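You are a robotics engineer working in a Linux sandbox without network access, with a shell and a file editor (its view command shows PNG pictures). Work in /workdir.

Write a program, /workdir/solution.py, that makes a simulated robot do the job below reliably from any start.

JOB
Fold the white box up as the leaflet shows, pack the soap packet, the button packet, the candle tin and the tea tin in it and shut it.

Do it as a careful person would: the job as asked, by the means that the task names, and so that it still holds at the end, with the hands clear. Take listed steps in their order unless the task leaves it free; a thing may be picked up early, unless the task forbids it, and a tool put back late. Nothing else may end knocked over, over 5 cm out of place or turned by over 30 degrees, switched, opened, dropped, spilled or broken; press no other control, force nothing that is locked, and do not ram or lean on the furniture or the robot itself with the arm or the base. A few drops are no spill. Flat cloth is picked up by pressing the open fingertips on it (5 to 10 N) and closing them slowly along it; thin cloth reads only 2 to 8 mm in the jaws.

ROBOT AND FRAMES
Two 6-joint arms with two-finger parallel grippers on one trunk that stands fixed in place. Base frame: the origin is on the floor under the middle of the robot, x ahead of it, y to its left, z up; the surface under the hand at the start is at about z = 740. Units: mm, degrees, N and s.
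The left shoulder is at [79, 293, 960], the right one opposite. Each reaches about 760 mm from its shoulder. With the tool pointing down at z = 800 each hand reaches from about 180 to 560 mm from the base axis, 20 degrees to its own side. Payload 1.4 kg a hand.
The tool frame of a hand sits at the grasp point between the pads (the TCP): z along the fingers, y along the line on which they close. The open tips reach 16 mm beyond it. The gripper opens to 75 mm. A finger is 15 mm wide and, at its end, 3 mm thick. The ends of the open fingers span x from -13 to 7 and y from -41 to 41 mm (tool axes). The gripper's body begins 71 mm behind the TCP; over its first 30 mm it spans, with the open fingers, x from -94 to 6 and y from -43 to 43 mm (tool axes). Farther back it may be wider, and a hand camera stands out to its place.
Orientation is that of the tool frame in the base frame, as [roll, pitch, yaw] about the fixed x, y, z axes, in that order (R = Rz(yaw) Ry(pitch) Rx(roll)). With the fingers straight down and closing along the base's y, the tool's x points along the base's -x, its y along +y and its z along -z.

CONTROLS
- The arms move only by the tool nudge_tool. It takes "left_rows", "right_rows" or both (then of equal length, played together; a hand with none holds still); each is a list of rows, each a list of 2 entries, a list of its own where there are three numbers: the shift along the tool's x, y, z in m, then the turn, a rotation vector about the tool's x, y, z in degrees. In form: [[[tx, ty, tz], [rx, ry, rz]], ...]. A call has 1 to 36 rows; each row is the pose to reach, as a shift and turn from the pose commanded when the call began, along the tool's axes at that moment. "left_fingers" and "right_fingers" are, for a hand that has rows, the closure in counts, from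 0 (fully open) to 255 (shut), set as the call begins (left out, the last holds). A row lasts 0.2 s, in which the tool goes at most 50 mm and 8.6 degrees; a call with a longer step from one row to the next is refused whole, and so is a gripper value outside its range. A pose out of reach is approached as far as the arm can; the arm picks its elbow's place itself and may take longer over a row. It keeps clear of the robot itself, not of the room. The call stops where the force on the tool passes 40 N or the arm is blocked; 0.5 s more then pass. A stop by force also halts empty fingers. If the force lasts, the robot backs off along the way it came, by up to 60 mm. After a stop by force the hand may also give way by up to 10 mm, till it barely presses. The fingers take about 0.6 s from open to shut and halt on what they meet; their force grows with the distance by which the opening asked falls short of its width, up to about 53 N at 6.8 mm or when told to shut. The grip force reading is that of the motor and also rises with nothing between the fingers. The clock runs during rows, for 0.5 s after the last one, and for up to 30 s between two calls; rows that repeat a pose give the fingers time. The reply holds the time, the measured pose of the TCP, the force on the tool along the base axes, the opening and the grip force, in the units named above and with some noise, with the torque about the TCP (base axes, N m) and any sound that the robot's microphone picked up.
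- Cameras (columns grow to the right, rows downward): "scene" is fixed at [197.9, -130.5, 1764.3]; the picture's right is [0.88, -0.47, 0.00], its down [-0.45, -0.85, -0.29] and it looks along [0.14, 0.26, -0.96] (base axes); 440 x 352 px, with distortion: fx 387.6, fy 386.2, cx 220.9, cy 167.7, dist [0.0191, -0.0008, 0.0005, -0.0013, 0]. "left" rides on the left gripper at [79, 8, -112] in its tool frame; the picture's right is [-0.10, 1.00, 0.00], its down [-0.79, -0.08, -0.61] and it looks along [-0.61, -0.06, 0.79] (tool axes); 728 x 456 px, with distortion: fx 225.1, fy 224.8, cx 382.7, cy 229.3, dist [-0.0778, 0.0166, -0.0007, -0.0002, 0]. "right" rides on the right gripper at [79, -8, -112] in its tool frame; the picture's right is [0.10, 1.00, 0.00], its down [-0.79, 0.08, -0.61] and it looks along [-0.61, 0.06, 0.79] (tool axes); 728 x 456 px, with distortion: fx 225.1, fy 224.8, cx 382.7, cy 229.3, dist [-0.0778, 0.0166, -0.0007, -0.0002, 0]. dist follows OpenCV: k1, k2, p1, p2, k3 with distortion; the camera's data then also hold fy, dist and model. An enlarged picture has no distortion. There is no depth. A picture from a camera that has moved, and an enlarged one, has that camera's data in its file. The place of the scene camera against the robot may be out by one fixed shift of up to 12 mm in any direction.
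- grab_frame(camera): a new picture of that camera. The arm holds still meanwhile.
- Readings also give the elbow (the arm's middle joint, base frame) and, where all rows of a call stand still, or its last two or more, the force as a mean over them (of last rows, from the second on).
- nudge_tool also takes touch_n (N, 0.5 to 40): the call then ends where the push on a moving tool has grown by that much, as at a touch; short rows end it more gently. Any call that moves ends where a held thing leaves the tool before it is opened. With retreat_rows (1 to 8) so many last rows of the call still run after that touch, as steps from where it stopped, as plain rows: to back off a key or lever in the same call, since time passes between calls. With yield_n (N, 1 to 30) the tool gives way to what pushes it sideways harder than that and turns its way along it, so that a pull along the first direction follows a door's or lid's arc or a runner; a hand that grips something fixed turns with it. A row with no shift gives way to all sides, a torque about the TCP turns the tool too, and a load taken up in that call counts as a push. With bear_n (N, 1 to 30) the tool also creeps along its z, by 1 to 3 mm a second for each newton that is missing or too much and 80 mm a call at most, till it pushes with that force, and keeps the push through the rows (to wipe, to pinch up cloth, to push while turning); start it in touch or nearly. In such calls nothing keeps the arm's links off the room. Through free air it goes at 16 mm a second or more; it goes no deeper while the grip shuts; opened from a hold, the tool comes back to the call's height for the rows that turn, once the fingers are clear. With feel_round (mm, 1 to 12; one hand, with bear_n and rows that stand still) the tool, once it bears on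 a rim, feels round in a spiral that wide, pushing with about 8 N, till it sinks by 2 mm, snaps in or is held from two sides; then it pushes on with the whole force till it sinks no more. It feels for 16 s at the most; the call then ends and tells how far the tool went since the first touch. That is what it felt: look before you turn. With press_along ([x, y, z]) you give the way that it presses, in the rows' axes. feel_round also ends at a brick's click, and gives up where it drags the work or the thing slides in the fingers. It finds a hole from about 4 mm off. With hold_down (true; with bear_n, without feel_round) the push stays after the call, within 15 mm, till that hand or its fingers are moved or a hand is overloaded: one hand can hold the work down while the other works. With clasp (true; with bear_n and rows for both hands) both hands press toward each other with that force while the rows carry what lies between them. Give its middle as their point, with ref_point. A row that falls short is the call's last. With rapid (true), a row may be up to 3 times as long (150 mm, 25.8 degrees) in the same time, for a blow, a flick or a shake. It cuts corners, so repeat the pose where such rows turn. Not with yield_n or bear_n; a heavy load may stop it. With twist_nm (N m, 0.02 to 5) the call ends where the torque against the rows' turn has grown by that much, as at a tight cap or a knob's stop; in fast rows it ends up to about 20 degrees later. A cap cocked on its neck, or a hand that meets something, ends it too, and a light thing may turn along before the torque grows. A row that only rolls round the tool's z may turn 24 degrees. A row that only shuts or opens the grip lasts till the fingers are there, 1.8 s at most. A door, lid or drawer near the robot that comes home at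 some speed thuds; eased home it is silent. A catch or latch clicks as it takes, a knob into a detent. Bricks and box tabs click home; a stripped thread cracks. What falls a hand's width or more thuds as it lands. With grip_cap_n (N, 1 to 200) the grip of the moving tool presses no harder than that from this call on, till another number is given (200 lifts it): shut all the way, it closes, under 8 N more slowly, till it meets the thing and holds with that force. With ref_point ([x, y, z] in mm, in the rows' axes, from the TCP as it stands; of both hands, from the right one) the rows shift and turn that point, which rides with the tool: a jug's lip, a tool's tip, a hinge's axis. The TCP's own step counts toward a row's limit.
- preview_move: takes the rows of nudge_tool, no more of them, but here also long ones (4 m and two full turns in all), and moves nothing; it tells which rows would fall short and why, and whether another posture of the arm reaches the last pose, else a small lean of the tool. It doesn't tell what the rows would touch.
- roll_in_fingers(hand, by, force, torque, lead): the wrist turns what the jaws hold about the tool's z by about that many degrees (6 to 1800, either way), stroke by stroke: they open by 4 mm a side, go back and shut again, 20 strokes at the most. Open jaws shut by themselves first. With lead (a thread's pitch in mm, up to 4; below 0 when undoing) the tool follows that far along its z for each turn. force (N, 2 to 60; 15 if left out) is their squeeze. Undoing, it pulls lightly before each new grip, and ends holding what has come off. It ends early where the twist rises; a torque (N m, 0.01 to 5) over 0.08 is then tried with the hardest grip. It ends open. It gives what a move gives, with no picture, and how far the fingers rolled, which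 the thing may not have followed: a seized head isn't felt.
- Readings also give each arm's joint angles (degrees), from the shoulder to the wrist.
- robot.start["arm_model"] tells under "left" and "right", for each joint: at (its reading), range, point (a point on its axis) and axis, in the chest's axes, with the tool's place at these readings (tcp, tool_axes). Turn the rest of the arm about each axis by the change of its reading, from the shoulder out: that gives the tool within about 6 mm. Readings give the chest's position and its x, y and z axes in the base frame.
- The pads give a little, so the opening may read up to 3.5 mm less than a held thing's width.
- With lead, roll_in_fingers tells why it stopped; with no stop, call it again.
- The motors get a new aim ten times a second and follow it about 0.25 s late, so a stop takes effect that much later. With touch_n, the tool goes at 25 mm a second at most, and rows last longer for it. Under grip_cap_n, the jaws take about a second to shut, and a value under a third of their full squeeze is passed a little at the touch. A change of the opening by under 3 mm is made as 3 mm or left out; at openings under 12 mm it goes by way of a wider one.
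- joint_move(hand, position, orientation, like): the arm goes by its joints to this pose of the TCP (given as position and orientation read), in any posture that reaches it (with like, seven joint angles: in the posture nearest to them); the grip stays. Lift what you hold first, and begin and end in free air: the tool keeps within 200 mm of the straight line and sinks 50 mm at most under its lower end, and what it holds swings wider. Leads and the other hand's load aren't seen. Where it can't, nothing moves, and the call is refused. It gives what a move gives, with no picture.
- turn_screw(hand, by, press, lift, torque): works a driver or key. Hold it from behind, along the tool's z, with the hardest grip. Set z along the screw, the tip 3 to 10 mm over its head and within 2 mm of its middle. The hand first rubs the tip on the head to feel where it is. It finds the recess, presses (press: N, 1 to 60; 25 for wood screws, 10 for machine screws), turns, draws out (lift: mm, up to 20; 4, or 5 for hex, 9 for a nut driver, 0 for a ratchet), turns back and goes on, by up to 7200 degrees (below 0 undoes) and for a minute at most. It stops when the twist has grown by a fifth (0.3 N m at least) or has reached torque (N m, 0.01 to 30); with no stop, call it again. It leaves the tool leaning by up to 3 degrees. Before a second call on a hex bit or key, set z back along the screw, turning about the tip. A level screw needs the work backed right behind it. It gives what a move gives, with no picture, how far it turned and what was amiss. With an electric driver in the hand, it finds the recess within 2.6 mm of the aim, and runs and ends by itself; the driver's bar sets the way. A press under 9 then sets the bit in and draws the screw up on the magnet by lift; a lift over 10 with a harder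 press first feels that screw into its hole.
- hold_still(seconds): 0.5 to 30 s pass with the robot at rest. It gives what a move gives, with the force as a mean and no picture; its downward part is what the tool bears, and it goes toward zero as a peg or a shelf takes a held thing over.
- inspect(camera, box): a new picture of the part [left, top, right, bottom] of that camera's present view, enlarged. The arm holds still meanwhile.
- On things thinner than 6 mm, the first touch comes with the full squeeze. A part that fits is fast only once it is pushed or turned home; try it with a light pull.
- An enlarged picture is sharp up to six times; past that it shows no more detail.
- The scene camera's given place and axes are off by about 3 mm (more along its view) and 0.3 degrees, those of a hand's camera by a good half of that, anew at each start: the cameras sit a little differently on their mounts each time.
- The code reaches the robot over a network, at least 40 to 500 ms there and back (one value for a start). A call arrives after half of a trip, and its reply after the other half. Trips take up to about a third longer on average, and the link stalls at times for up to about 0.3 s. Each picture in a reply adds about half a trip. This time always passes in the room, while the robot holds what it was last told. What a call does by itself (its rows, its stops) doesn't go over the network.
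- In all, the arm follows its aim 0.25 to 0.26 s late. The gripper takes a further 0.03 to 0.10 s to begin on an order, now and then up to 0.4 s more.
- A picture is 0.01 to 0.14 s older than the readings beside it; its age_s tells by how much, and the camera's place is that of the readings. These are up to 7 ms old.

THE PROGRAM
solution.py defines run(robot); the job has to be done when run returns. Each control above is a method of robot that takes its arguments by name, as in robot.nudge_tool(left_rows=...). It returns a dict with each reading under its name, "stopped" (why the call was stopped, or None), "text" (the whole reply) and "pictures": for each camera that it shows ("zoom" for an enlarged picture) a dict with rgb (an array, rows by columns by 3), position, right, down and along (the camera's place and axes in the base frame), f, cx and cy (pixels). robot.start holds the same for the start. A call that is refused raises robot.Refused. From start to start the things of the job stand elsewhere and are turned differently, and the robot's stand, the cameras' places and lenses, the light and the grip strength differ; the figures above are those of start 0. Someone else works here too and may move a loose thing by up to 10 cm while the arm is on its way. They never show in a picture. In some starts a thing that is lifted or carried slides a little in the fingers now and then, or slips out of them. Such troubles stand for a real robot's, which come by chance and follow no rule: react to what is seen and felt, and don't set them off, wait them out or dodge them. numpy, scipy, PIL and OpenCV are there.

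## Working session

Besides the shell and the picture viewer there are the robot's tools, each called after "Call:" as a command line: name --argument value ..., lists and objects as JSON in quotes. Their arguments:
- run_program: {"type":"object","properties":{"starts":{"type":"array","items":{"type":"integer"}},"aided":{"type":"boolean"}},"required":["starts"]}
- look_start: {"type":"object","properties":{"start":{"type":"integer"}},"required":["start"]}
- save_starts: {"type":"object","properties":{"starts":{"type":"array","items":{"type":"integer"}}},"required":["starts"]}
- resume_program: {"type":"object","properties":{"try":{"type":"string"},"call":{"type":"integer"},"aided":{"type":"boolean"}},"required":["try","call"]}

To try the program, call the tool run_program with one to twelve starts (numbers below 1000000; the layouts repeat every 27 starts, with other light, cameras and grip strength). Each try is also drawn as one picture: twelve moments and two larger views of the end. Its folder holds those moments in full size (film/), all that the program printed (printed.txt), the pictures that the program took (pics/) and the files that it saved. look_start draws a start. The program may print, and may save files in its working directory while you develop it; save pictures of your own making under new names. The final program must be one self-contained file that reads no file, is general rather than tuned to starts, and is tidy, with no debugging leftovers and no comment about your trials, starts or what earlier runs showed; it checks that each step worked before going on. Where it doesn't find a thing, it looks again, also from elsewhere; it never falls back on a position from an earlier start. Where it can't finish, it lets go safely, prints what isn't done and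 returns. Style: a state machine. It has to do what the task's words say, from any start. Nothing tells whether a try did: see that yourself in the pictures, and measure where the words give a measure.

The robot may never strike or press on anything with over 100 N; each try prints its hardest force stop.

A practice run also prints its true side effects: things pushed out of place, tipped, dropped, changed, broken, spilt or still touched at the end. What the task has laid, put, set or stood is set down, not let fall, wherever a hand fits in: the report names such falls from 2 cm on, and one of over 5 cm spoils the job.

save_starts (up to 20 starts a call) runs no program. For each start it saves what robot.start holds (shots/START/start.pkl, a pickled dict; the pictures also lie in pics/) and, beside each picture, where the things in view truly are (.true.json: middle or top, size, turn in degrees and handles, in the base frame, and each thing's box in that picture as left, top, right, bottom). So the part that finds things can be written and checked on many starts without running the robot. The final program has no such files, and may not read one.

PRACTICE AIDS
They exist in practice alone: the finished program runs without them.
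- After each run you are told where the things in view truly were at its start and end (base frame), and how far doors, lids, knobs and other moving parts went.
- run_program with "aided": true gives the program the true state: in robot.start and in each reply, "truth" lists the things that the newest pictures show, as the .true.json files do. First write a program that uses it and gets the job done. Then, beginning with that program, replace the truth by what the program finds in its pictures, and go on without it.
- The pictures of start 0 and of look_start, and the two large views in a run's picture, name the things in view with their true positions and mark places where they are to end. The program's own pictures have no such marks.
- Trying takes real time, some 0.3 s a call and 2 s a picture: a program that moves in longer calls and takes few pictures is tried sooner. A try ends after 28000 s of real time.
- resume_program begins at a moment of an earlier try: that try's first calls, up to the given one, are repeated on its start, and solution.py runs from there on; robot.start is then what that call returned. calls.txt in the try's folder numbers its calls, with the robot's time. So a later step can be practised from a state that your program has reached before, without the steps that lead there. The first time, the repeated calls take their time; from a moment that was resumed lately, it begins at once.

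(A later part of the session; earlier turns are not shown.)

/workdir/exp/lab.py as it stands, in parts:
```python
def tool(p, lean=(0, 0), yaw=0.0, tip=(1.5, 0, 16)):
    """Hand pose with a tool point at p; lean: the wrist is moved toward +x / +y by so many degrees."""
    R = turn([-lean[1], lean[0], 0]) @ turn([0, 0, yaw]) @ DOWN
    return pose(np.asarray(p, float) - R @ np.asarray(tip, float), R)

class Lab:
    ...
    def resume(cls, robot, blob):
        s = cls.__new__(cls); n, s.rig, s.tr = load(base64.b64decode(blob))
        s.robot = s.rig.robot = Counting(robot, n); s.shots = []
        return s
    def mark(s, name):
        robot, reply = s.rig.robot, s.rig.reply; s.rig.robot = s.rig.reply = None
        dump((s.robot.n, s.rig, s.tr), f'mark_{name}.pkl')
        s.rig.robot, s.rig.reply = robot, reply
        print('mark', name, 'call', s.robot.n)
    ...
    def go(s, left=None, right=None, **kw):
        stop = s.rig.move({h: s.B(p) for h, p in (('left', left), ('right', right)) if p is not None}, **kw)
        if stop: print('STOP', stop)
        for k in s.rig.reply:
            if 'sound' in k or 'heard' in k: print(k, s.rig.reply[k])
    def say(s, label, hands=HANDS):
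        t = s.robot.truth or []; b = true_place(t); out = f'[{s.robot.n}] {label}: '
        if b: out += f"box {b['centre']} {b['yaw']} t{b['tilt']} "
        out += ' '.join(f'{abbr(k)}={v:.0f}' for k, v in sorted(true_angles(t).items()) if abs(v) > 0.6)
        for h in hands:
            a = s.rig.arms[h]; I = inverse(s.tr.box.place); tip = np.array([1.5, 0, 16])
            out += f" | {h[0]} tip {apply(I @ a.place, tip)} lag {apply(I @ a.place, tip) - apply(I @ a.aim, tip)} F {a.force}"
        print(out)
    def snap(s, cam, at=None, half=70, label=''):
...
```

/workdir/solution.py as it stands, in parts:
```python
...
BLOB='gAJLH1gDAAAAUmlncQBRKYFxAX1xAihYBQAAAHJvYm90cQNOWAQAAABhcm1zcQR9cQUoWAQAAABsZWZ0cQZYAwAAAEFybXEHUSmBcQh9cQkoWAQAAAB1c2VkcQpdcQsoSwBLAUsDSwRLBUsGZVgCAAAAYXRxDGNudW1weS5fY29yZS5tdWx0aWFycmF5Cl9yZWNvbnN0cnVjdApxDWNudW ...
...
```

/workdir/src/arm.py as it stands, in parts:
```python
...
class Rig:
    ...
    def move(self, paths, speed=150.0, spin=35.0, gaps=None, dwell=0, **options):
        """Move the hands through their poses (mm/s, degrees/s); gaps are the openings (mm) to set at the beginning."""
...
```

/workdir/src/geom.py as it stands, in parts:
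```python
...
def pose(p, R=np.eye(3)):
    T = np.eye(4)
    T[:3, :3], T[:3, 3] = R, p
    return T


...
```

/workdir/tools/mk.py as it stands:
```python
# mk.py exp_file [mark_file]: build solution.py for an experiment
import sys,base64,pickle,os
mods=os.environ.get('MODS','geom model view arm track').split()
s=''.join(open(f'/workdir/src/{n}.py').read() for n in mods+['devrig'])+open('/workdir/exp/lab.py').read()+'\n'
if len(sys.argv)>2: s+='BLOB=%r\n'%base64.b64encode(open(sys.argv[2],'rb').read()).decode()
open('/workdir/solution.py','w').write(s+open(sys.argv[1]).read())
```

Call:
resume_program --try "010_start20" --call 31 --aided true

```text
start 20: the program ran to its end; ended at 78 s after 25 calls; force stops 0; side effects: flat box is still touched; picture: runs/012_start20/film.png
truly, at the start (base frame, mm): white box middle [367.0, -48.0, 741.0], turned -92.0 degrees; soap packet middle [405.0, 237.0, 749.0], turned 151.0 degrees; white box inside top [369.0, -48.0, 743.0], turned -92.0 degrees; button packet middle [279.0, -283.0, 749.0], turned 14.0 degrees; candle tin middle [323.0, 162.0, 750.0], turned -76.0 degrees; tea tin middle [466.0, -270.0, 750.0], turned -94.0 degrees; white box left front ear middle [277.0, 75.0, 741.0], turned to -0.0 degrees (shut 90.0, open 0.0); white box right side middle [363.0, -168.0, 741.0], turned to 0.0 degrees (shut 90.0, open 0.0); white box left side middle [372.0, 72.0, 741.0], turned to 0.0 degrees (shut 90.0, open 0.0); white box right front ear middle [268.0, -165.0, 741.0], turned to -0.0 degrees (shut 90.0, open 0.0); white box right back ear middle [455.0, -171.0, 741.0], turned to 0.0 degrees (shut 90.0, open 0.0); white box front wall middle [275.0, -45.0, 741.0], turned to -0.0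 degrees (shut 90.0, open 0.0); white box left back ear middle [464.0, 68.0, 741.0], turned to 0.0 degrees (shut 90.0, open 0.0); white box wall top middle [248.0, -44.0, 741.0], turned to -0.0 degrees (shut 90.0, open 0.0); white box inner wall middle [221.0, -43.0, 741.0], turned to -0.0 degrees (shut 90.0, open 0.0); white box back wall middle [460.0, -52.0, 741.0], turned to -0.0 degrees (shut 90.0, open 0.0)
truly, at the end (base frame, mm): white box middle [368.0, -50.0, 741.0], turned -92.0 degrees; soap packet middle [405.0, 237.0, 749.0], turned 151.0 degrees; white box inside top [370.0, -50.0, 743.0], turned -92.0 degrees; button packet middle [279.0, -283.0, 749.0], turned 14.0 degrees; candle tin middle [323.0, 162.0, 750.0], turned -76.0 degrees; tea tin middle [466.0, -270.0, 750.0], turned -94.0 degrees; white box right side middle [363.0, -170.0, 742.0], turned to 0.2 degrees (shut 90.0, open 0.0); white box left side middle [372.0, 70.0, 741.0], turned to 0.0 degrees (shut 90.0, open 0.0); white box back wall middle [461.0, -53.0, 741.0], turned to 0.0 degrees (shut 90.0, open 0.0); white box front wall middle [275.0, -46.0, 742.0], turned to -0.0 degrees (shut 90.0, open 0.0); white box right back ear middle [455.0, -173.0, 742.0], turned to 0.0 degrees (shut 90.0, open 0.0); white box right front ear middle [268.0, -166.0, 742.0], turned to 0.0 degrees (shut 90.0, open 0.0); white box left back ear middle [464.0, 67.0, 742.0], turned to 0.0 degrees (shut 90.0, open 0.0); white box wall top middle [248.0, -45.0, 742.0], turned to -0.0 degrees (shut 90.0, open 0.0); white box left front ear middle [278.0, 74.0, 742.0], turned to -0.0 degrees (shut 90.0, open 0.0); white box inner wall middle [222.0, -44.0, 742.0], turned to -0.0 degrees (shut 90.0, open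 0.0)
truly, parts that move: white box left front ear turns from 90 (shut) to 0 (open) degrees: -0 at the start, -0 to -0 on the way, -0 at the end; white box right side turns from 90 (shut) to 0 (open) degrees: 0 at the start, 0 to 6.6 on the way, 0.2 at the end; white box left side turns from 90 (shut) to 0 (open) degrees: 0 at the start, 0 to 0 on the way, 0 at the end; white box right front ear turns from 90 (shut) to 0 (open) degrees: -0 at the start, -0 to -0 on the way, 0 at the end; white box right back ear turns from 90 (shut) to 0 (open) degrees: 0 at the start, 0 to 0 on the way, 0 at the end; white box front wall turns from 90 (shut) to 0 (open) degrees: -0 at the start, -0 to -0 on the way, -0 at the end; white box left back ear turns from 90 (shut) to 0 (open) degrees: 0 at the start, 0 to 0 on the way, 0 at the end; white box wall top turns from 90 (shut) to 0 (open) degrees: -0 at the start, -0 to -0 on the way, -0 at the end
[35] G50 tilt15 push20 in: box [368.0, -49.0, 741.0] -92.0 t0  | r tip [   3.1 -119.5    2.9] lag [  3.3 -19.6   2.5] F [-0.2 -5.4  3. ]
[36]     up0: box [368.0, -49.0, 741.0] -92.0 t0  | r tip [   3.5 -119.4    3.3] lag [  3.7 -19.4  -3.2] F [-0.1 -4.3  1.3]
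[37]     up4: box [368.0, -49.0, 741.0] -92.0 t0  | r tip [   3.5 -119.4    4. ] lag [  3.7 -19.5  -6.5] F [ 1.  -4.3 -0.8]
[38]     up8: box [368.0, -49.0, 741.0] -92.0 t0 RS=3 | r tip [   3.5 -119.5    6.3] lag [  3.7 -19.5  -8.1] F [ 0.2 -3.9 -2.1]
[40]     up12: box [368.0, -49.0, 741.0] -92.0 t0  | r tip [  -0.6 -104.7   15.8] lag [-0.4 -4.7 -2.7] F [ 0.7 -0.3 -0.4]
[41]     up16: box [368.0, -49.0, 741.0] -92.0 t0  | r tip [  -0.8 -104.4   18.7] lag [-0.6 -4.4 -3.8] F [-0.1  0.2  0.3]
[43]     up20: box [368.0, -49.0, 741.0] -92.0 t0  | r tip [  -0.8 -104.5   22. ] lag [-0.6 -4.6 -4.5] F [-0.7 -0.3 -0.7]
[44]     up25: box [368.0, -49.0, 741.0] -92.0 t0  | r tip [  -0.7 -104.3   27.5] lag [-0.5 -4.3 -3.9] F [ 0.1 -0.9 -0.4]
[47] G50 tilt35 push30 in: box [368.0, -50.0, 741.0] -92.0 t0  | r tip [   4.3 -122.5   11. ] lag [  4.5 -28.9   2.7] F [ -1.1 -11.7  12.2]
[48]     up0: box [368.0, -50.0, 741.0] -92.0 t0  | r tip [   4.7 -122.4   11.4] lag [  4.8 -28.9  -2.9] F [  0.2 -10.5   6. ]
[49]     up4: box [368.0, -50.0, 741.0] -92.0 t0  | r tip [   4.4 -122.5   11.5] lag [  4.6 -28.9  -6.8] F [  0.2 -10.2   5.5]
[50]     up8: box [368.0, -50.0, 741.0] -92.0 t0  | r tip [   4.3 -122.5   11.7] lag [  4.5 -28.9 -10.6] F [ 1.7 -7.8  1.4]
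[52]     up12: box [368.0, -50.0, 741.0] -92.0 t0  | r tip [   4.4 -122.5   12.2] lag [  4.6 -28.9 -14.2] F [ 1.6 -7.1 -1.2]
[53]     up16: box [368.0, -50.0, 741.0] -92.0 t0 RS=2 | r tip [   4.1 -122.4   13.7] lag [  4.3 -28.8 -16.6] F [ 1.3 -7.2 -1.8]
[55]     up20: box [368.0, -50.0, 741.0] -92.0 t0 RS=7 | r tip [   4.  -122.1   17. ] lag [  4.1 -28.5 -17.3] F [-0.2 -7.  -2.6]
[56]     up25: box [368.0, -50.0, 741.0] -92.0 t0  | r tip [ -1.  -96.6  34.8] lag [-0.9 -3.1 -4.6] F [-0.4 -0.3 -1.4]
```

```bash
cd /workdir
cat > exp/e4.py <<'E'
def run(robot):
    L=Lab.resume(robot,BLOB)
    L.go(left=tool((0,30,-30),(0,20)),speed=40)
    for G,tilt,push in [(40,12,20)]:
        tip=(1.5,G/2,16)
        P=lambda u,z: tool((u,-117,z),(-tilt,0),90,tip=tip)
        a=L.rig.arms['right']; L.rig.move({'right':pose([0,-25,25])@a.aim},gaps={'right':G})
        L.go(right=[P(-137,20),P(-135,-6)],speed=80,dwell=1)
        L.go(right=P(-126+push,-6),speed=40,dwell=1); L.say(f'G{G} tilt{tilt} push{push} in',['right'])
        for up in (2,6,10,14,18,22,28,35):
            du=60-np.sqrt(60**2-max(0,up-6)**2)
            L.go(right=P(-126+push+du,up),speed=20,dwell=1); L.say(f'    up{up}',['right'])
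            if up in(10,22): L.snap('right',(-120,-120,10),40)
        L.mark('up')
        L.go(right=P(-145,25),speed=40,dwell=1); L.say('off',['right']); L.snap('right',(-120,-120,10),40)
        L.robot.hold_still(seconds=5); L.say('wait',[])
E
python3 tools/mk.py exp/e4.py runs/010_start20/mark_edge.pkl
```

```text
(no output)
```

Call:
resume_program --try "010_start20" --call 31 --aided true

```text
start 20: the program ran to its end; ended at 72 s after 17 calls; force stops 0; side effects: flat box is still touched; picture: runs/013_start20/film.png
truly, at the start (base frame, mm): white box middle [367.0, -48.0, 741.0], turned -92.0 degrees; soap packet middle [405.0, 237.0, 749.0], turned 151.0 degrees; white box inside top [369.0, -48.0, 743.0], turned -92.0 degrees; button packet middle [279.0, -283.0, 749.0], turned 14.0 degrees; candle tin middle [323.0, 162.0, 750.0], turned -76.0 degrees; tea tin middle [466.0, -270.0, 750.0], turned -94.0 degrees; white box left front ear middle [277.0, 75.0, 741.0], turned to -0.0 degrees (shut 90.0, open 0.0); white box right side middle [363.0, -168.0, 741.0], turned to 0.0 degrees (shut 90.0, open 0.0); white box left side middle [372.0, 72.0, 741.0], turned to 0.0 degrees (shut 90.0, open 0.0); white box right front ear middle [268.0, -165.0, 741.0], turned to -0.0 degrees (shut 90.0, open 0.0); white box right back ear middle [455.0, -171.0, 741.0], turned to 0.0 degrees (shut 90.0, open 0.0); white box front wall middle [275.0, -45.0, 741.0], turned to -0.0 degrees (shut 90.0, open 0.0); white box left back ear middle [464.0, 68.0, 741.0], turned to 0.0 degrees (shut 90.0, open 0.0); white box wall top middle [248.0, -44.0, 741.0], turned to -0.0 degrees (shut 90.0, open 0.0); white box inner wall middle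 [221.0, -43.0, 741.0], turned to -0.0 degrees (shut 90.0, open 0.0); white box back wall middle [460.0, -52.0, 741.0], turned to -0.0 degrees (shut 90.0, open 0.0)
truly, at the end (base frame, mm): white box middle [371.0, -52.0, 741.0], turned -91.0 degrees; soap packet middle [405.0, 237.0, 749.0], turned 151.0 degrees; white box inside top [373.0, -52.0, 743.0], turned -91.0 degrees; button packet middle [279.0, -283.0, 749.0], turned 14.0 degrees; candle tin middle [323.0, 162.0, 750.0], turned -76.0 degrees; tea tin middle [466.0, -270.0, 750.0], turned -94.0 degrees; white box right front ear middle [274.0, -171.0, 742.0], turned to -0.0 degrees (shut 90.0, open 0.0); white box left side middle [373.0, 68.0, 742.0], turned to 0.0 degrees (shut 90.0, open 0.0); white box back wall middle [464.0, -54.0, 741.0], turned to 0.0 degrees (shut 90.0, open 0.0); white box front wall middle [278.0, -51.0, 742.0], turned to 0.0 degrees (shut 90.0, open 0.0); white box inner wall middle [225.0, -50.0, 742.0], turned to -0.0 degrees (shut 90.0, open 0.0); white box wall top middle [251.0, -51.0, 742.0], turned to -0.0 degrees (shut 90.0, open 0.0); white box left back ear middle [465.0, 66.0, 742.0], turned to 0.0 degrees (shut 90.0, open 0.0); white box left front ear middle [278.0, 69.0, 742.0], turned to 0.0 degrees (shut 90.0, open 0.0); white box right side middle [369.0, -173.0, 742.0], turned to 0.8 degrees (shut 90.0, open 0.0); white box right back ear middle [461.0, -174.0, 742.0], turned to 0.0 degrees (shut 90.0, open 0.0)
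truly, parts that move: white box left front ear turns from 90 (shut) to 0 (open) degrees: -0 at the start, -0 to -0 on the way, 0 at the end; white box right side turns from 90 (shut) to 0 (open) degrees: 0 at the start, 0 to 0.8 on the way, 0.8 at the end; white box left side turns from 90 (shut) to 0 (open) degrees: 0 at the start, 0 to 0 on the way, 0 at the end; white box right front ear turns from 90 (shut) to 0 (open) degrees: -0 at the start, -0 to 0.1 on the way, -0 at the end; white box right back ear turns from 90 (shut) to 0 (open) degrees: 0 at the start, 0 to 0 on the way, 0 at the end; white box front wall turns from 90 (shut) to 0 (open) degrees: -0 at the start, -0 to -0 on the way, 0 at the end; white box left back ear turns from 90 (shut) to 0 (open) degrees: 0 at the start, 0 to 0 on the way, 0 at the end; white box wall top turns from 90 (shut) to 0 (open) degrees: -0 at the start, -0 to -0 on the way, -0 at the end
[35] G40 tilt12 push20 in: box [368.0, -49.0, 741.0] -92.0 t0 RS=1 | r tip [-112.9 -118.8    0.3] lag [-26.3  -1.7   2.2] F [-7.4  1.9 11.6]
[36]     up2: box [370.0, -51.0, 741.0] -91.0 t0 RS=1 | r tip [-100.  -122.6    3.2] lag [-13.4  -5.4  -2.9] F [-2.4  0.1  0.4]
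[37]     up6: box [371.0, -52.0, 741.0] -91.0 t0 RS=1 | r tip [ -93.2 -120.6    7.3] lag [-6.6 -3.4 -2.9] F [ 0.2 -0.8 -0.4]
[38]     up10: box [371.0, -52.0, 741.0] -91.0 t0 RS=1 | r tip [ -89.5 -117.5   11.7] lag [-3.1 -0.3 -2.5] F [ 0.8  0.7 -1. ]
[40]     up14: box [371.0, -52.0, 741.0] -91.0 t0 RS=1 | r tip [ -88.8 -117.    16.6] lag [-2.7  0.2 -1.5] F [ 0.4  1.2 -0.5]
[41]     up18: box [371.0, -52.0, 741.0] -91.0 t0 RS=1 | r tip [ -88.5 -117.8   19.6] lag [-3.2 -0.6 -2.5] F [-0.5  0.4 -0.3]
[42]     up22: box [371.0, -52.0, 741.0] -91.0 t0 RS=1 | r tip [ -87.  -117.6   23.3] lag [-2.6 -0.4 -2.8] F [-0.1  0.5 -0.5]
[44]     up28: box [371.0, -52.0, 741.0] -91.0 t0 RS=1 | r tip [ -84.7 -118.1   29.9] lag [-2.3 -0.9 -2.3] F [-1.2 -0.2 -0.9]
[45]     up35: box [371.0, -52.0, 741.0] -91.0 t0 RS=1 | r tip [ -82.2 -118.2   36.8] lag [-3.1 -1.1 -2.3] F [-0.5  0.5 -0.8]
mark up call 45
[46] off: box [371.0, -52.0, 741.0] -91.0 t0 RS=1 | r tip [-125.6 -118.3   28.6] lag [ 0.  -1.1 -0.6] F [ 0.3  0.6 -0.4]
[48] wait: box [371.0, -52.0, 741.0] -91.0 t0 RS=1
```

```bash
cd /workdir; ls; ls src exp tools runs; wc -l src/*.py exp/*.py tools/*.py
```

```text
exp
pics
runs
shots
solution.py
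src
start0
tools
exp:
e1.py
e2.py
e3.py
e4.py
lab.py

runs:
002_start1
004_start0
005_start22
006_start4
007_start15
007_start16
008_start16
009_start20
010_start20
011_start20
012_start20
013_start20

src:
arm.py
base0.py
devrig.py
geom.py
model.py
track.py
view.py

tools:
dev.py
mk.py
mont.py
  122 src/arm.py
   48 src/base0.py
   33 src/devrig.py
  107 src/geom.py
  141 src/model.py
  132 src/track.py
  121 src/view.py
   20 exp/e1.py
   26 exp/e2.py
   12 exp/e3.py
   16 exp/e4.py
   67 exp/lab.py
   23 tools/dev.py
    6 tools/mk.py
   12 tools/mont.py
  886 total
```

```bash
cd /workdir; cat src/geom.py src/model.py src/arm.py
```

```text
import numpy as np
import cv2
from scipy.spatial.transform import Rotation

HANDS = ('left', 'right')
SIDE = {'left': 1.0, 'right': -1.0}
X, Y, Z = np.eye(3)
DOWN = np.diag([-1.0, 1.0, -1.0])       # fingers straight down, closing along y


# ---------------------------------------------------------------- geometry

def unit(v):
    v = np.asarray(v, float)
    return v / np.linalg.norm(v)


def turn(vector):
    """Rotation matrix of a rotation vector in degrees."""
    return cv2.Rodrigues(np.radians(np.asarray(vector, float)))[0]


def turn_of(R):
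    """Rotation vector in degrees of a rotation matrix."""
    return np.degrees(Rotation.from_matrix(R[:3, :3]).as_rotvec())


def pose(p, R=np.eye(3)):
    T = np.eye(4)
    T[:3, :3], T[:3, 3] = R, p
    return T


def inverse(T):
    return pose(-T[:3, :3].T @ T[:3, 3], T[:3, :3].T)


def apply(T, points):
    return np.asarray(points, float) @ T[:3, :3].T + T[:3, 3]


def about(point, vector):
    """The motion that turns about a point by a rotation vector."""
    R = turn(vector)
    return pose(point - R @ np.asarray(point, float), R)


def blend(A, B, t):
    return pose(A[:3, 3] + t * (B[:3, 3] - A[:3, 3]), turn(t * turn_of(B[:3, :3] @ A[:3, :3].T)) @ A[:3, :3])


def difference(A, B):
    """Shift (mm) and turn (degrees) that lead from pose B to pose A."""
    return np.r_[A[:3, 3] - B[:3, 3], turn_of(A[:3, :3] @ B[:3, :3].T)]


def moved(T, d):
    return pose(T[:3, 3] + d[:3], turn(d[3:]) @ T[:3, :3])


def wrap(angle):
    return (angle + 180.0) % 360.0 - 180.0


class Kinematics:
    """The six joints of one arm."""

    def __init__(self, start, hand):
        model = start['arm_model'][hand]
        self.used = [i for i, axis in enumerate(model['axis']) if np.any(axis)]
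        chest = pose(np.round(start['chest position']), np.array(start['chest axes']).T)
        self.at = np.array(model['at'])[self.used]
        self.low, self.high = np.array(model['range'])[self.used].T
        self.points = apply(chest, np.array(model['point'])[self.used])
        self.axes = np.array([unit(chest[:3, :3] @ model['axis'][i]) for i in self.used])
        self.tool = chest @ pose(model['tcp'], Rotation.from_matrix(np.array(model['tool_axes']).T).as_matrix())

    def chain(self, q):
        """Tool pose, and point and axis of every joint."""
        T, points, axes = np.eye(4), [], []
        for point, axis, angle in zip(self.points, self.axes, q - self.at):
            points.append(apply(T, point))
            axes.append(T[:3, :3] @ axis)
            T = T @ about(point, axis * angle)
        return T @ self.tool, np.array(points), np.array(axes)

    def jacobian(self, q):
        """Tool pose, and its shift (mm) and turn (degrees) for a degree of each joint."""
        T, points, axes = self.chain(q)
        return T, np.vstack([np.radians(np.cross(axes, T[:3, 3] - points)).T, axes.T])

    def solve(self, goal, q):
        """Joint angles for a pose, found from q on, and the room (degrees) left to the nearest joint's end."""
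        q = np.array(q, float)
        weight = np.array([1, 1, 1, 3, 3, 3.0])
        for _ in range(40):
            T, J = self.jacobian(q)
            error = difference(goal, T) * weight
            if np.abs(error).max() < 0.02:
                return q, min((q - self.low).min(), (self.high - q).min())
            J = J * weight[:, None]
            step = np.linalg.solve(J.T @ J + 0.01 * np.eye(6), J.T @ error)
            q += step * min(1.0, 20.0 / np.abs(step).max())
        return q, -99.0


CUBE = np.array([(x, y, z) for x in (-1, 1) for y in (-1, 1) for z in (-1, 1)], float)


# ---------------------------------------------------------------- the box
# Box frame: origin under the middle of the floor, u toward the lid, v to the left, w up.

CARD = 2.8


def _both(half):
    return half + [(u, -v) for u, v in reversed(half)]


def _panels():
    """name: (parent, point on the crease, its axis, outline on the flat blank)."""
    panels = {
        'floor': (None, (0, 0), Z, _both([(69, 96.5), (-69.2, 96.5)])),
        'front': ('floor', (-69.2, 0), Y, _both([(-69.2, 97), (-75, 98.4), (-116.2, 98.4)])),
        'rim': ('front', (-116.2, 0), Y, _both([(-116.2, 94.4), (-123, 94)])),
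        'inner': ('rim', (-123, 0), Y, _both([(-123, 94), (-168.7, 91), (-168.7, 69.5), (-171.6, 67.5),
                                              (-171.6, 37.5), (-168.7, 35.5)])),
        'back': ('floor', (69, 0), -Y, _both([(116.2, 97), (69, 97)])),
        'lid': ('back', (116.2, 0), -Y, _both([(244.3, 93.3), (116.2, 93.3)])),
        'flap': ('lid', (244.3, 0), -Y, _both([(284.1, 75.9), (244.3, 87.6)])),
    }
    for hand in HANDS:
        s = SIDE[hand]
        for name, parent, point, axis, outline in (
                ('side', 'floor', (0, 96.5), s * X, [(66.2, 96.5), (66.2, 143.8), (-66.2, 143.8), (-66.2, 96.5)]),
                ('front ear', hand + ' side', (-65.7, 120), Y,
                 [(-66.2, 100), (-66.2, 142.1), (-105.9, 142.1), (-126.1, 132.1), (-126.1, 100)]),
                ('back ear', hand + ' side', (65.7, 120), -Y,
                 [(120.9, 100), (120.9, 132.1), (100.9, 142.1), (66.2, 142.1), (66.2, 100)]),
                ('wing', 'lid', (180, 92.2), s * X,
                 [(238.7, 93.3), (223.5, 131.4), (166.2, 131.4), (150.9, 124), (138.5, 116), (130.1, 108.4),
                  (124.7, 100.3), (123.1, 93.3)])):
            panels[hand + ' ' + name] = (parent, (point[0], s * point[1]), axis, [(u, s * v) for u, v in outline])
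    return panels


PANELS = _panels()
CREASES = [name for name in PANELS if name != 'floor']
SLOTS = [[(-64.8, s * 35), (-60.3, s * 35), (-60.3, s * 71.7), (-64.8, s * 71.7)] for s in (1, -1)]


def _counterclockwise(outline):
    outline = np.array(outline, np.float32)
    return outline if cv2.contourArea(outline, True) > 0 else outline[::-1]


def _inside(outline, points):
    """Which of the points (n x 2) lie in the polygon."""
    a, b = outline[:, None], np.roll(outline, -1, 0)[:, None]
    x, y = points[:, 0], points[:, 1]
    crosses = (a[..., 1] > y) != (b[..., 1] > y)
    at = a[..., 0] + (y - a[..., 1]) * (b[..., 0] - a[..., 0]) / (b[..., 1] - a[..., 1] + 1e-9)
    return (crosses & (x < at)).sum(0) % 2 == 1


OUTLINES = {name: _counterclockwise(panel[3]).astype(float) for name, panel in PANELS.items()}


def _edge_samples(spacing=4.0):
    """Points along the panels' edges: panel, place, outward normal, and the crease that the edge is (or '')."""
    rows = []
    loops = list(OUTLINES.items()) + [('floor', _counterclockwise(slot)[::-1].astype(float)) for slot in SLOTS]
    for name, outline in loops:
        for a, b in zip(outline, np.roll(outline, -1, 0)):
            length = np.linalg.norm(b - a)
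            if length < 4.0:
                continue
            out = np.array([b[1] - a[1], a[0] - b[0]]) / length
            n = max(1, int(length / spacing))
            for t in (np.arange(n) + 0.5) / n:
                p = a + t * (b - a)
                joined = [other for other, o in OUTLINES.items() if other != name and _inside(o, (p + 0.6 * out)[None])[0]]
                crease = '' if not joined else joined[0] if PANELS[joined[0]][0] == name else name
                rows.append((name, p, out, crease))
    return [np.array(column) for column in zip(*rows)]


EDGE_PANEL, EDGE_POINT, EDGE_OUT, EDGE_CREASE = _edge_samples()
EDGE_INDEX = np.array([list(PANELS).index(name) for name in EDGE_PANEL])


class Box:
    """Where the box stands and how far each crease is folded."""

    def __init__(self, place, angles=None):
        self.place = place
        self.angles = dict.fromkeys(CREASES, 0.0) | (angles or {})

    def folded(self, angles):
        return Box(self.place, self.angles | angles)

    def frames(self):
        """For each panel, the motion that takes its points on the flat blank to the room."""
        frames = {'floor': self.place}
        for name in CREASES:
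            parent, point, axis, _ = PANELS[name]
            frames[name] = frames[parent] @ about(np.array([*point, CARD / 2]), axis * self.angles[name])
        return frames

    def point(self, u, v, w=0.0, panel='floor'):
        return apply(self.frames()[panel], [u, v, w])

    def hits(self, origin, points):
        """For the rays from origin through points: the nearest panel's distance, with 1 at the points."""
        nearest = np.full(len(points), np.inf)
        for name, frame in self.frames().items():
            back = inverse(frame)
            o, p = apply(back, origin), apply(back, points)
            t = (CARD / 2 - o[2]) / (p[:, 2] - o[2] + 1e-9)
            at = o[:2] + t[:, None] * (p[:, :2] - o[:2])
            hit = (t > 0) & _inside(OUTLINES[name], at)
            if name == 'floor':
                hit &= ~((np.abs(at[:, 0] + 62.5) < 2.3) & (np.abs(np.abs(at[:, 1]) - 53.3) < 18.4))
            nearest = np.where(hit, np.minimum(nearest, t), nearest)
        return nearest


# ---------------------------------------------------------------- the gripper

FINGER_SLICES = [(16, -4, 3), (-8, -27, 8), (-30, -47, 20), (-42, -63, 28), (-55, -94, 28), (-70, -94, 28)]


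def gripper_parts(gap):
    """Convex parts of a hand (corners, tool frame)."""
    parts = []
    for s in (1, -1):
        rings = [[(x, s * (gap / 2 + y), z) for x in (7, back) for y in (0, thick)] for z, back, thick in FINGER_SLICES]
        parts += [np.array(a + b, float) for a, b in zip(rings, rings[1:])]
    for xs, ys, zs in (((-94, 8), (-46, 46), (-90, -60)), ((-82, -14), (-31, 31), (-150, -90))):
        parts.append(np.array([(x, y, z) for x in xs for y in ys for z in zs], float))
    return parts


def bracket_parts():
    """The camera on its stalk, and the wrist's motors."""
    return [np.array([(x, y, z) for x in xs for y in ys for z in zs], float)
            for xs, ys, zs in (((-20, 75), (-13, 13), (-125, -113)), ((70, 102), (-20, 20), (-136, -104)),
                               ((-110, 22), (-66, 66), (-215, -135)))]


# ---------------------------------------------------------------- the arms

class Failure(Exception):
    """A step of the job could not be done."""


class Arm(Kinematics):
    """One arm: what it reads, what it was told, and where its hand truly is."""

    BACKLASH = np.array([0.11, 0.0, 0.0, 0.05, 0.05, 0.03])

    def __init__(self, start, hand):
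        super().__init__(start, hand)
        self.hand = hand
        self.offsets = np.zeros(6)          # degrees between the motors' readings and the links
        self.base = np.eye(4)               # how the arm's base stands against its model
        self.slack = np.zeros(6)            # where each link lies in its backlash
        self.take(start)
        self.told, self.told_q = self.reading, self.q

    def take(self, reply):
        angles = reply[self.hand + '_orientation']
        self.reading = pose(reply[self.hand + '_position'], Rotation.from_euler('xyz', angles, degrees=True).as_matrix())
        self.q = self.solve(self.reading, np.array(reply[self.hand + '_joint angles'])[self.used])[0]
        self.gap = reply[self.hand + '_finger_gap']
        self.force = np.array(reply[self.hand + '_wrist_force'])

    def sag(self, q):
        """Degrees that the joints give under the hand's weight."""
        T, points, axes = self.chain(q)
        lever = (apply(T, [-44, 0, -95]) - points) / 1000
        return np.einsum('ni,ni->n', axes, np.cross(lever, -10.0 * Z)) * [0, 0, 0.1, 0.45, 0.35, 0]

    def true_chain(self, q):
        """Like chain, for the motors' angles q, with all that is known of the arm's errors."""
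        T, points, axes = self.chain(q + self.offsets + self.sag(q))
        return self.base @ T, apply(self.base, points), axes @ self.base[:3, :3].T

    @property
    def place(self):
        """Where the hand truly is."""
        return self.true_chain(self.q + self.slack)[0]

    @property
    def aim(self):
        """Where the hand would truly be if it had followed its command."""
        return self.true_chain(self.told_q)[0]

    def motors_for(self, goal, near):
        """The motors' angles that truly put the hand at goal, and the room left to the joints' ends."""
        links, room = self.solve(inverse(self.base) @ goal, near + self.offsets)
        q = links - self.offsets - self.sag(links)
        return q, min((q - self.low).min(), (self.high - q).min()) if room > -90 else room

    def played(self, rows):
        """The arm has been told these motor angles."""
        for q in rows:
            self.slack = np.clip(self.slack - 0.3 * (q - self.told_q), -self.BACKLASH, self.BACKLASH)
            self.told_q = q
        self.told = self.chain(self.told_q)[0]


class Rig:
    """Both arms. Paths are true poses of the hands in the base frame."""

    def __init__(self, robot):
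        self.robot = robot
        self.arms = {hand: Arm(robot.start, hand) for hand in HANDS}
        self.reply = robot.start

    def take(self, reply):
        self.reply = reply
        for arm in self.arms.values():
            arm.take(reply)
        return reply

    def plan(self, paths, speed, spin):
        """Motor angles for each row along the paths, which are played side by side, leg for leg."""
        legs = max(len(path) for path in paths.values())
        paths = {hand: [self.arms[hand].aim] + path + path[-1:] * (legs - len(path)) for hand, path in paths.items()}
        rows = {hand: [self.arms[hand].told_q] for hand in paths}
        clock = [0.0]
        for leg in range(legs):
            steps = [difference(path[leg + 1], path[leg]) for path in paths.values()]
            clock.append(clock[-1] + max(max(np.linalg.norm(d[:3]) / speed, np.linalg.norm(d[3:]) / spin, 0.01) for d in steps) / 0.2)
            if clock[-1] - clock[-2] > 0.7:
                clock[-1] = np.ceil(clock[-1])
        for t in np.minimum(np.arange(1, np.ceil(clock[-1]) + 1), clock[-1]):
            leg = min(np.searchsorted(clock, t) - 1, legs - 1)
            for hand, path in paths.items():
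                goal = blend(path[leg], path[leg + 1], (t - clock[leg]) / (clock[leg + 1] - clock[leg]))
                q, room = self.arms[hand].motors_for(goal, rows[hand][-1])
                if room < 1.5:
                    raise Failure(f'the {hand} hand cannot reach {goal[:3, 3].round()} (joints {q.round()})')
                rows[hand].append(q)
        return {hand: qs[1:] for hand, qs in rows.items()}

    def move(self, paths, speed=150.0, spin=35.0, gaps=None, dwell=0, **options):
        """Move the hands through their poses (mm/s, degrees/s); gaps are the openings (mm) to set at the beginning."""
        paths = {hand: path if isinstance(path, list) else [path] for hand, path in paths.items()}
        for hand, gap in (gaps or {}).items():
            paths.setdefault(hand, [self.arms[hand].aim])
            options[hand + '_fingers'] = int(round(np.clip(255 * (1 - gap / 75), 0, 255)))
        rows = {hand: qs + qs[-1:] * dwell for hand, qs in self.plan(paths, speed, spin).items()}
        count = len(next(iter(rows.values())))
        for first in range(0, count, 36):
            for hand, qs in rows.items():
                arm = self.arms[hand]
                steps = [inverse(arm.told) @ arm.chain(q)[0] for q in qs[first:first + 36]]
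                options[hand + '_rows'] = [[(T[:3, 3] / 1000).tolist(), turn_of(T).tolist()] for T in steps]
            self.take(self.robot.nudge_tool(**options))
            for hand, qs in rows.items():
                arm = self.arms[hand]
                arm.played([arm.q] if self.reply['stopped'] else qs[first:first + 36])
            if self.reply['stopped']:
                return self.reply['stopped']
        return None

    def grip(self, gaps, **options):
        return self.move({}, gaps=gaps, dwell=3, **options)
```

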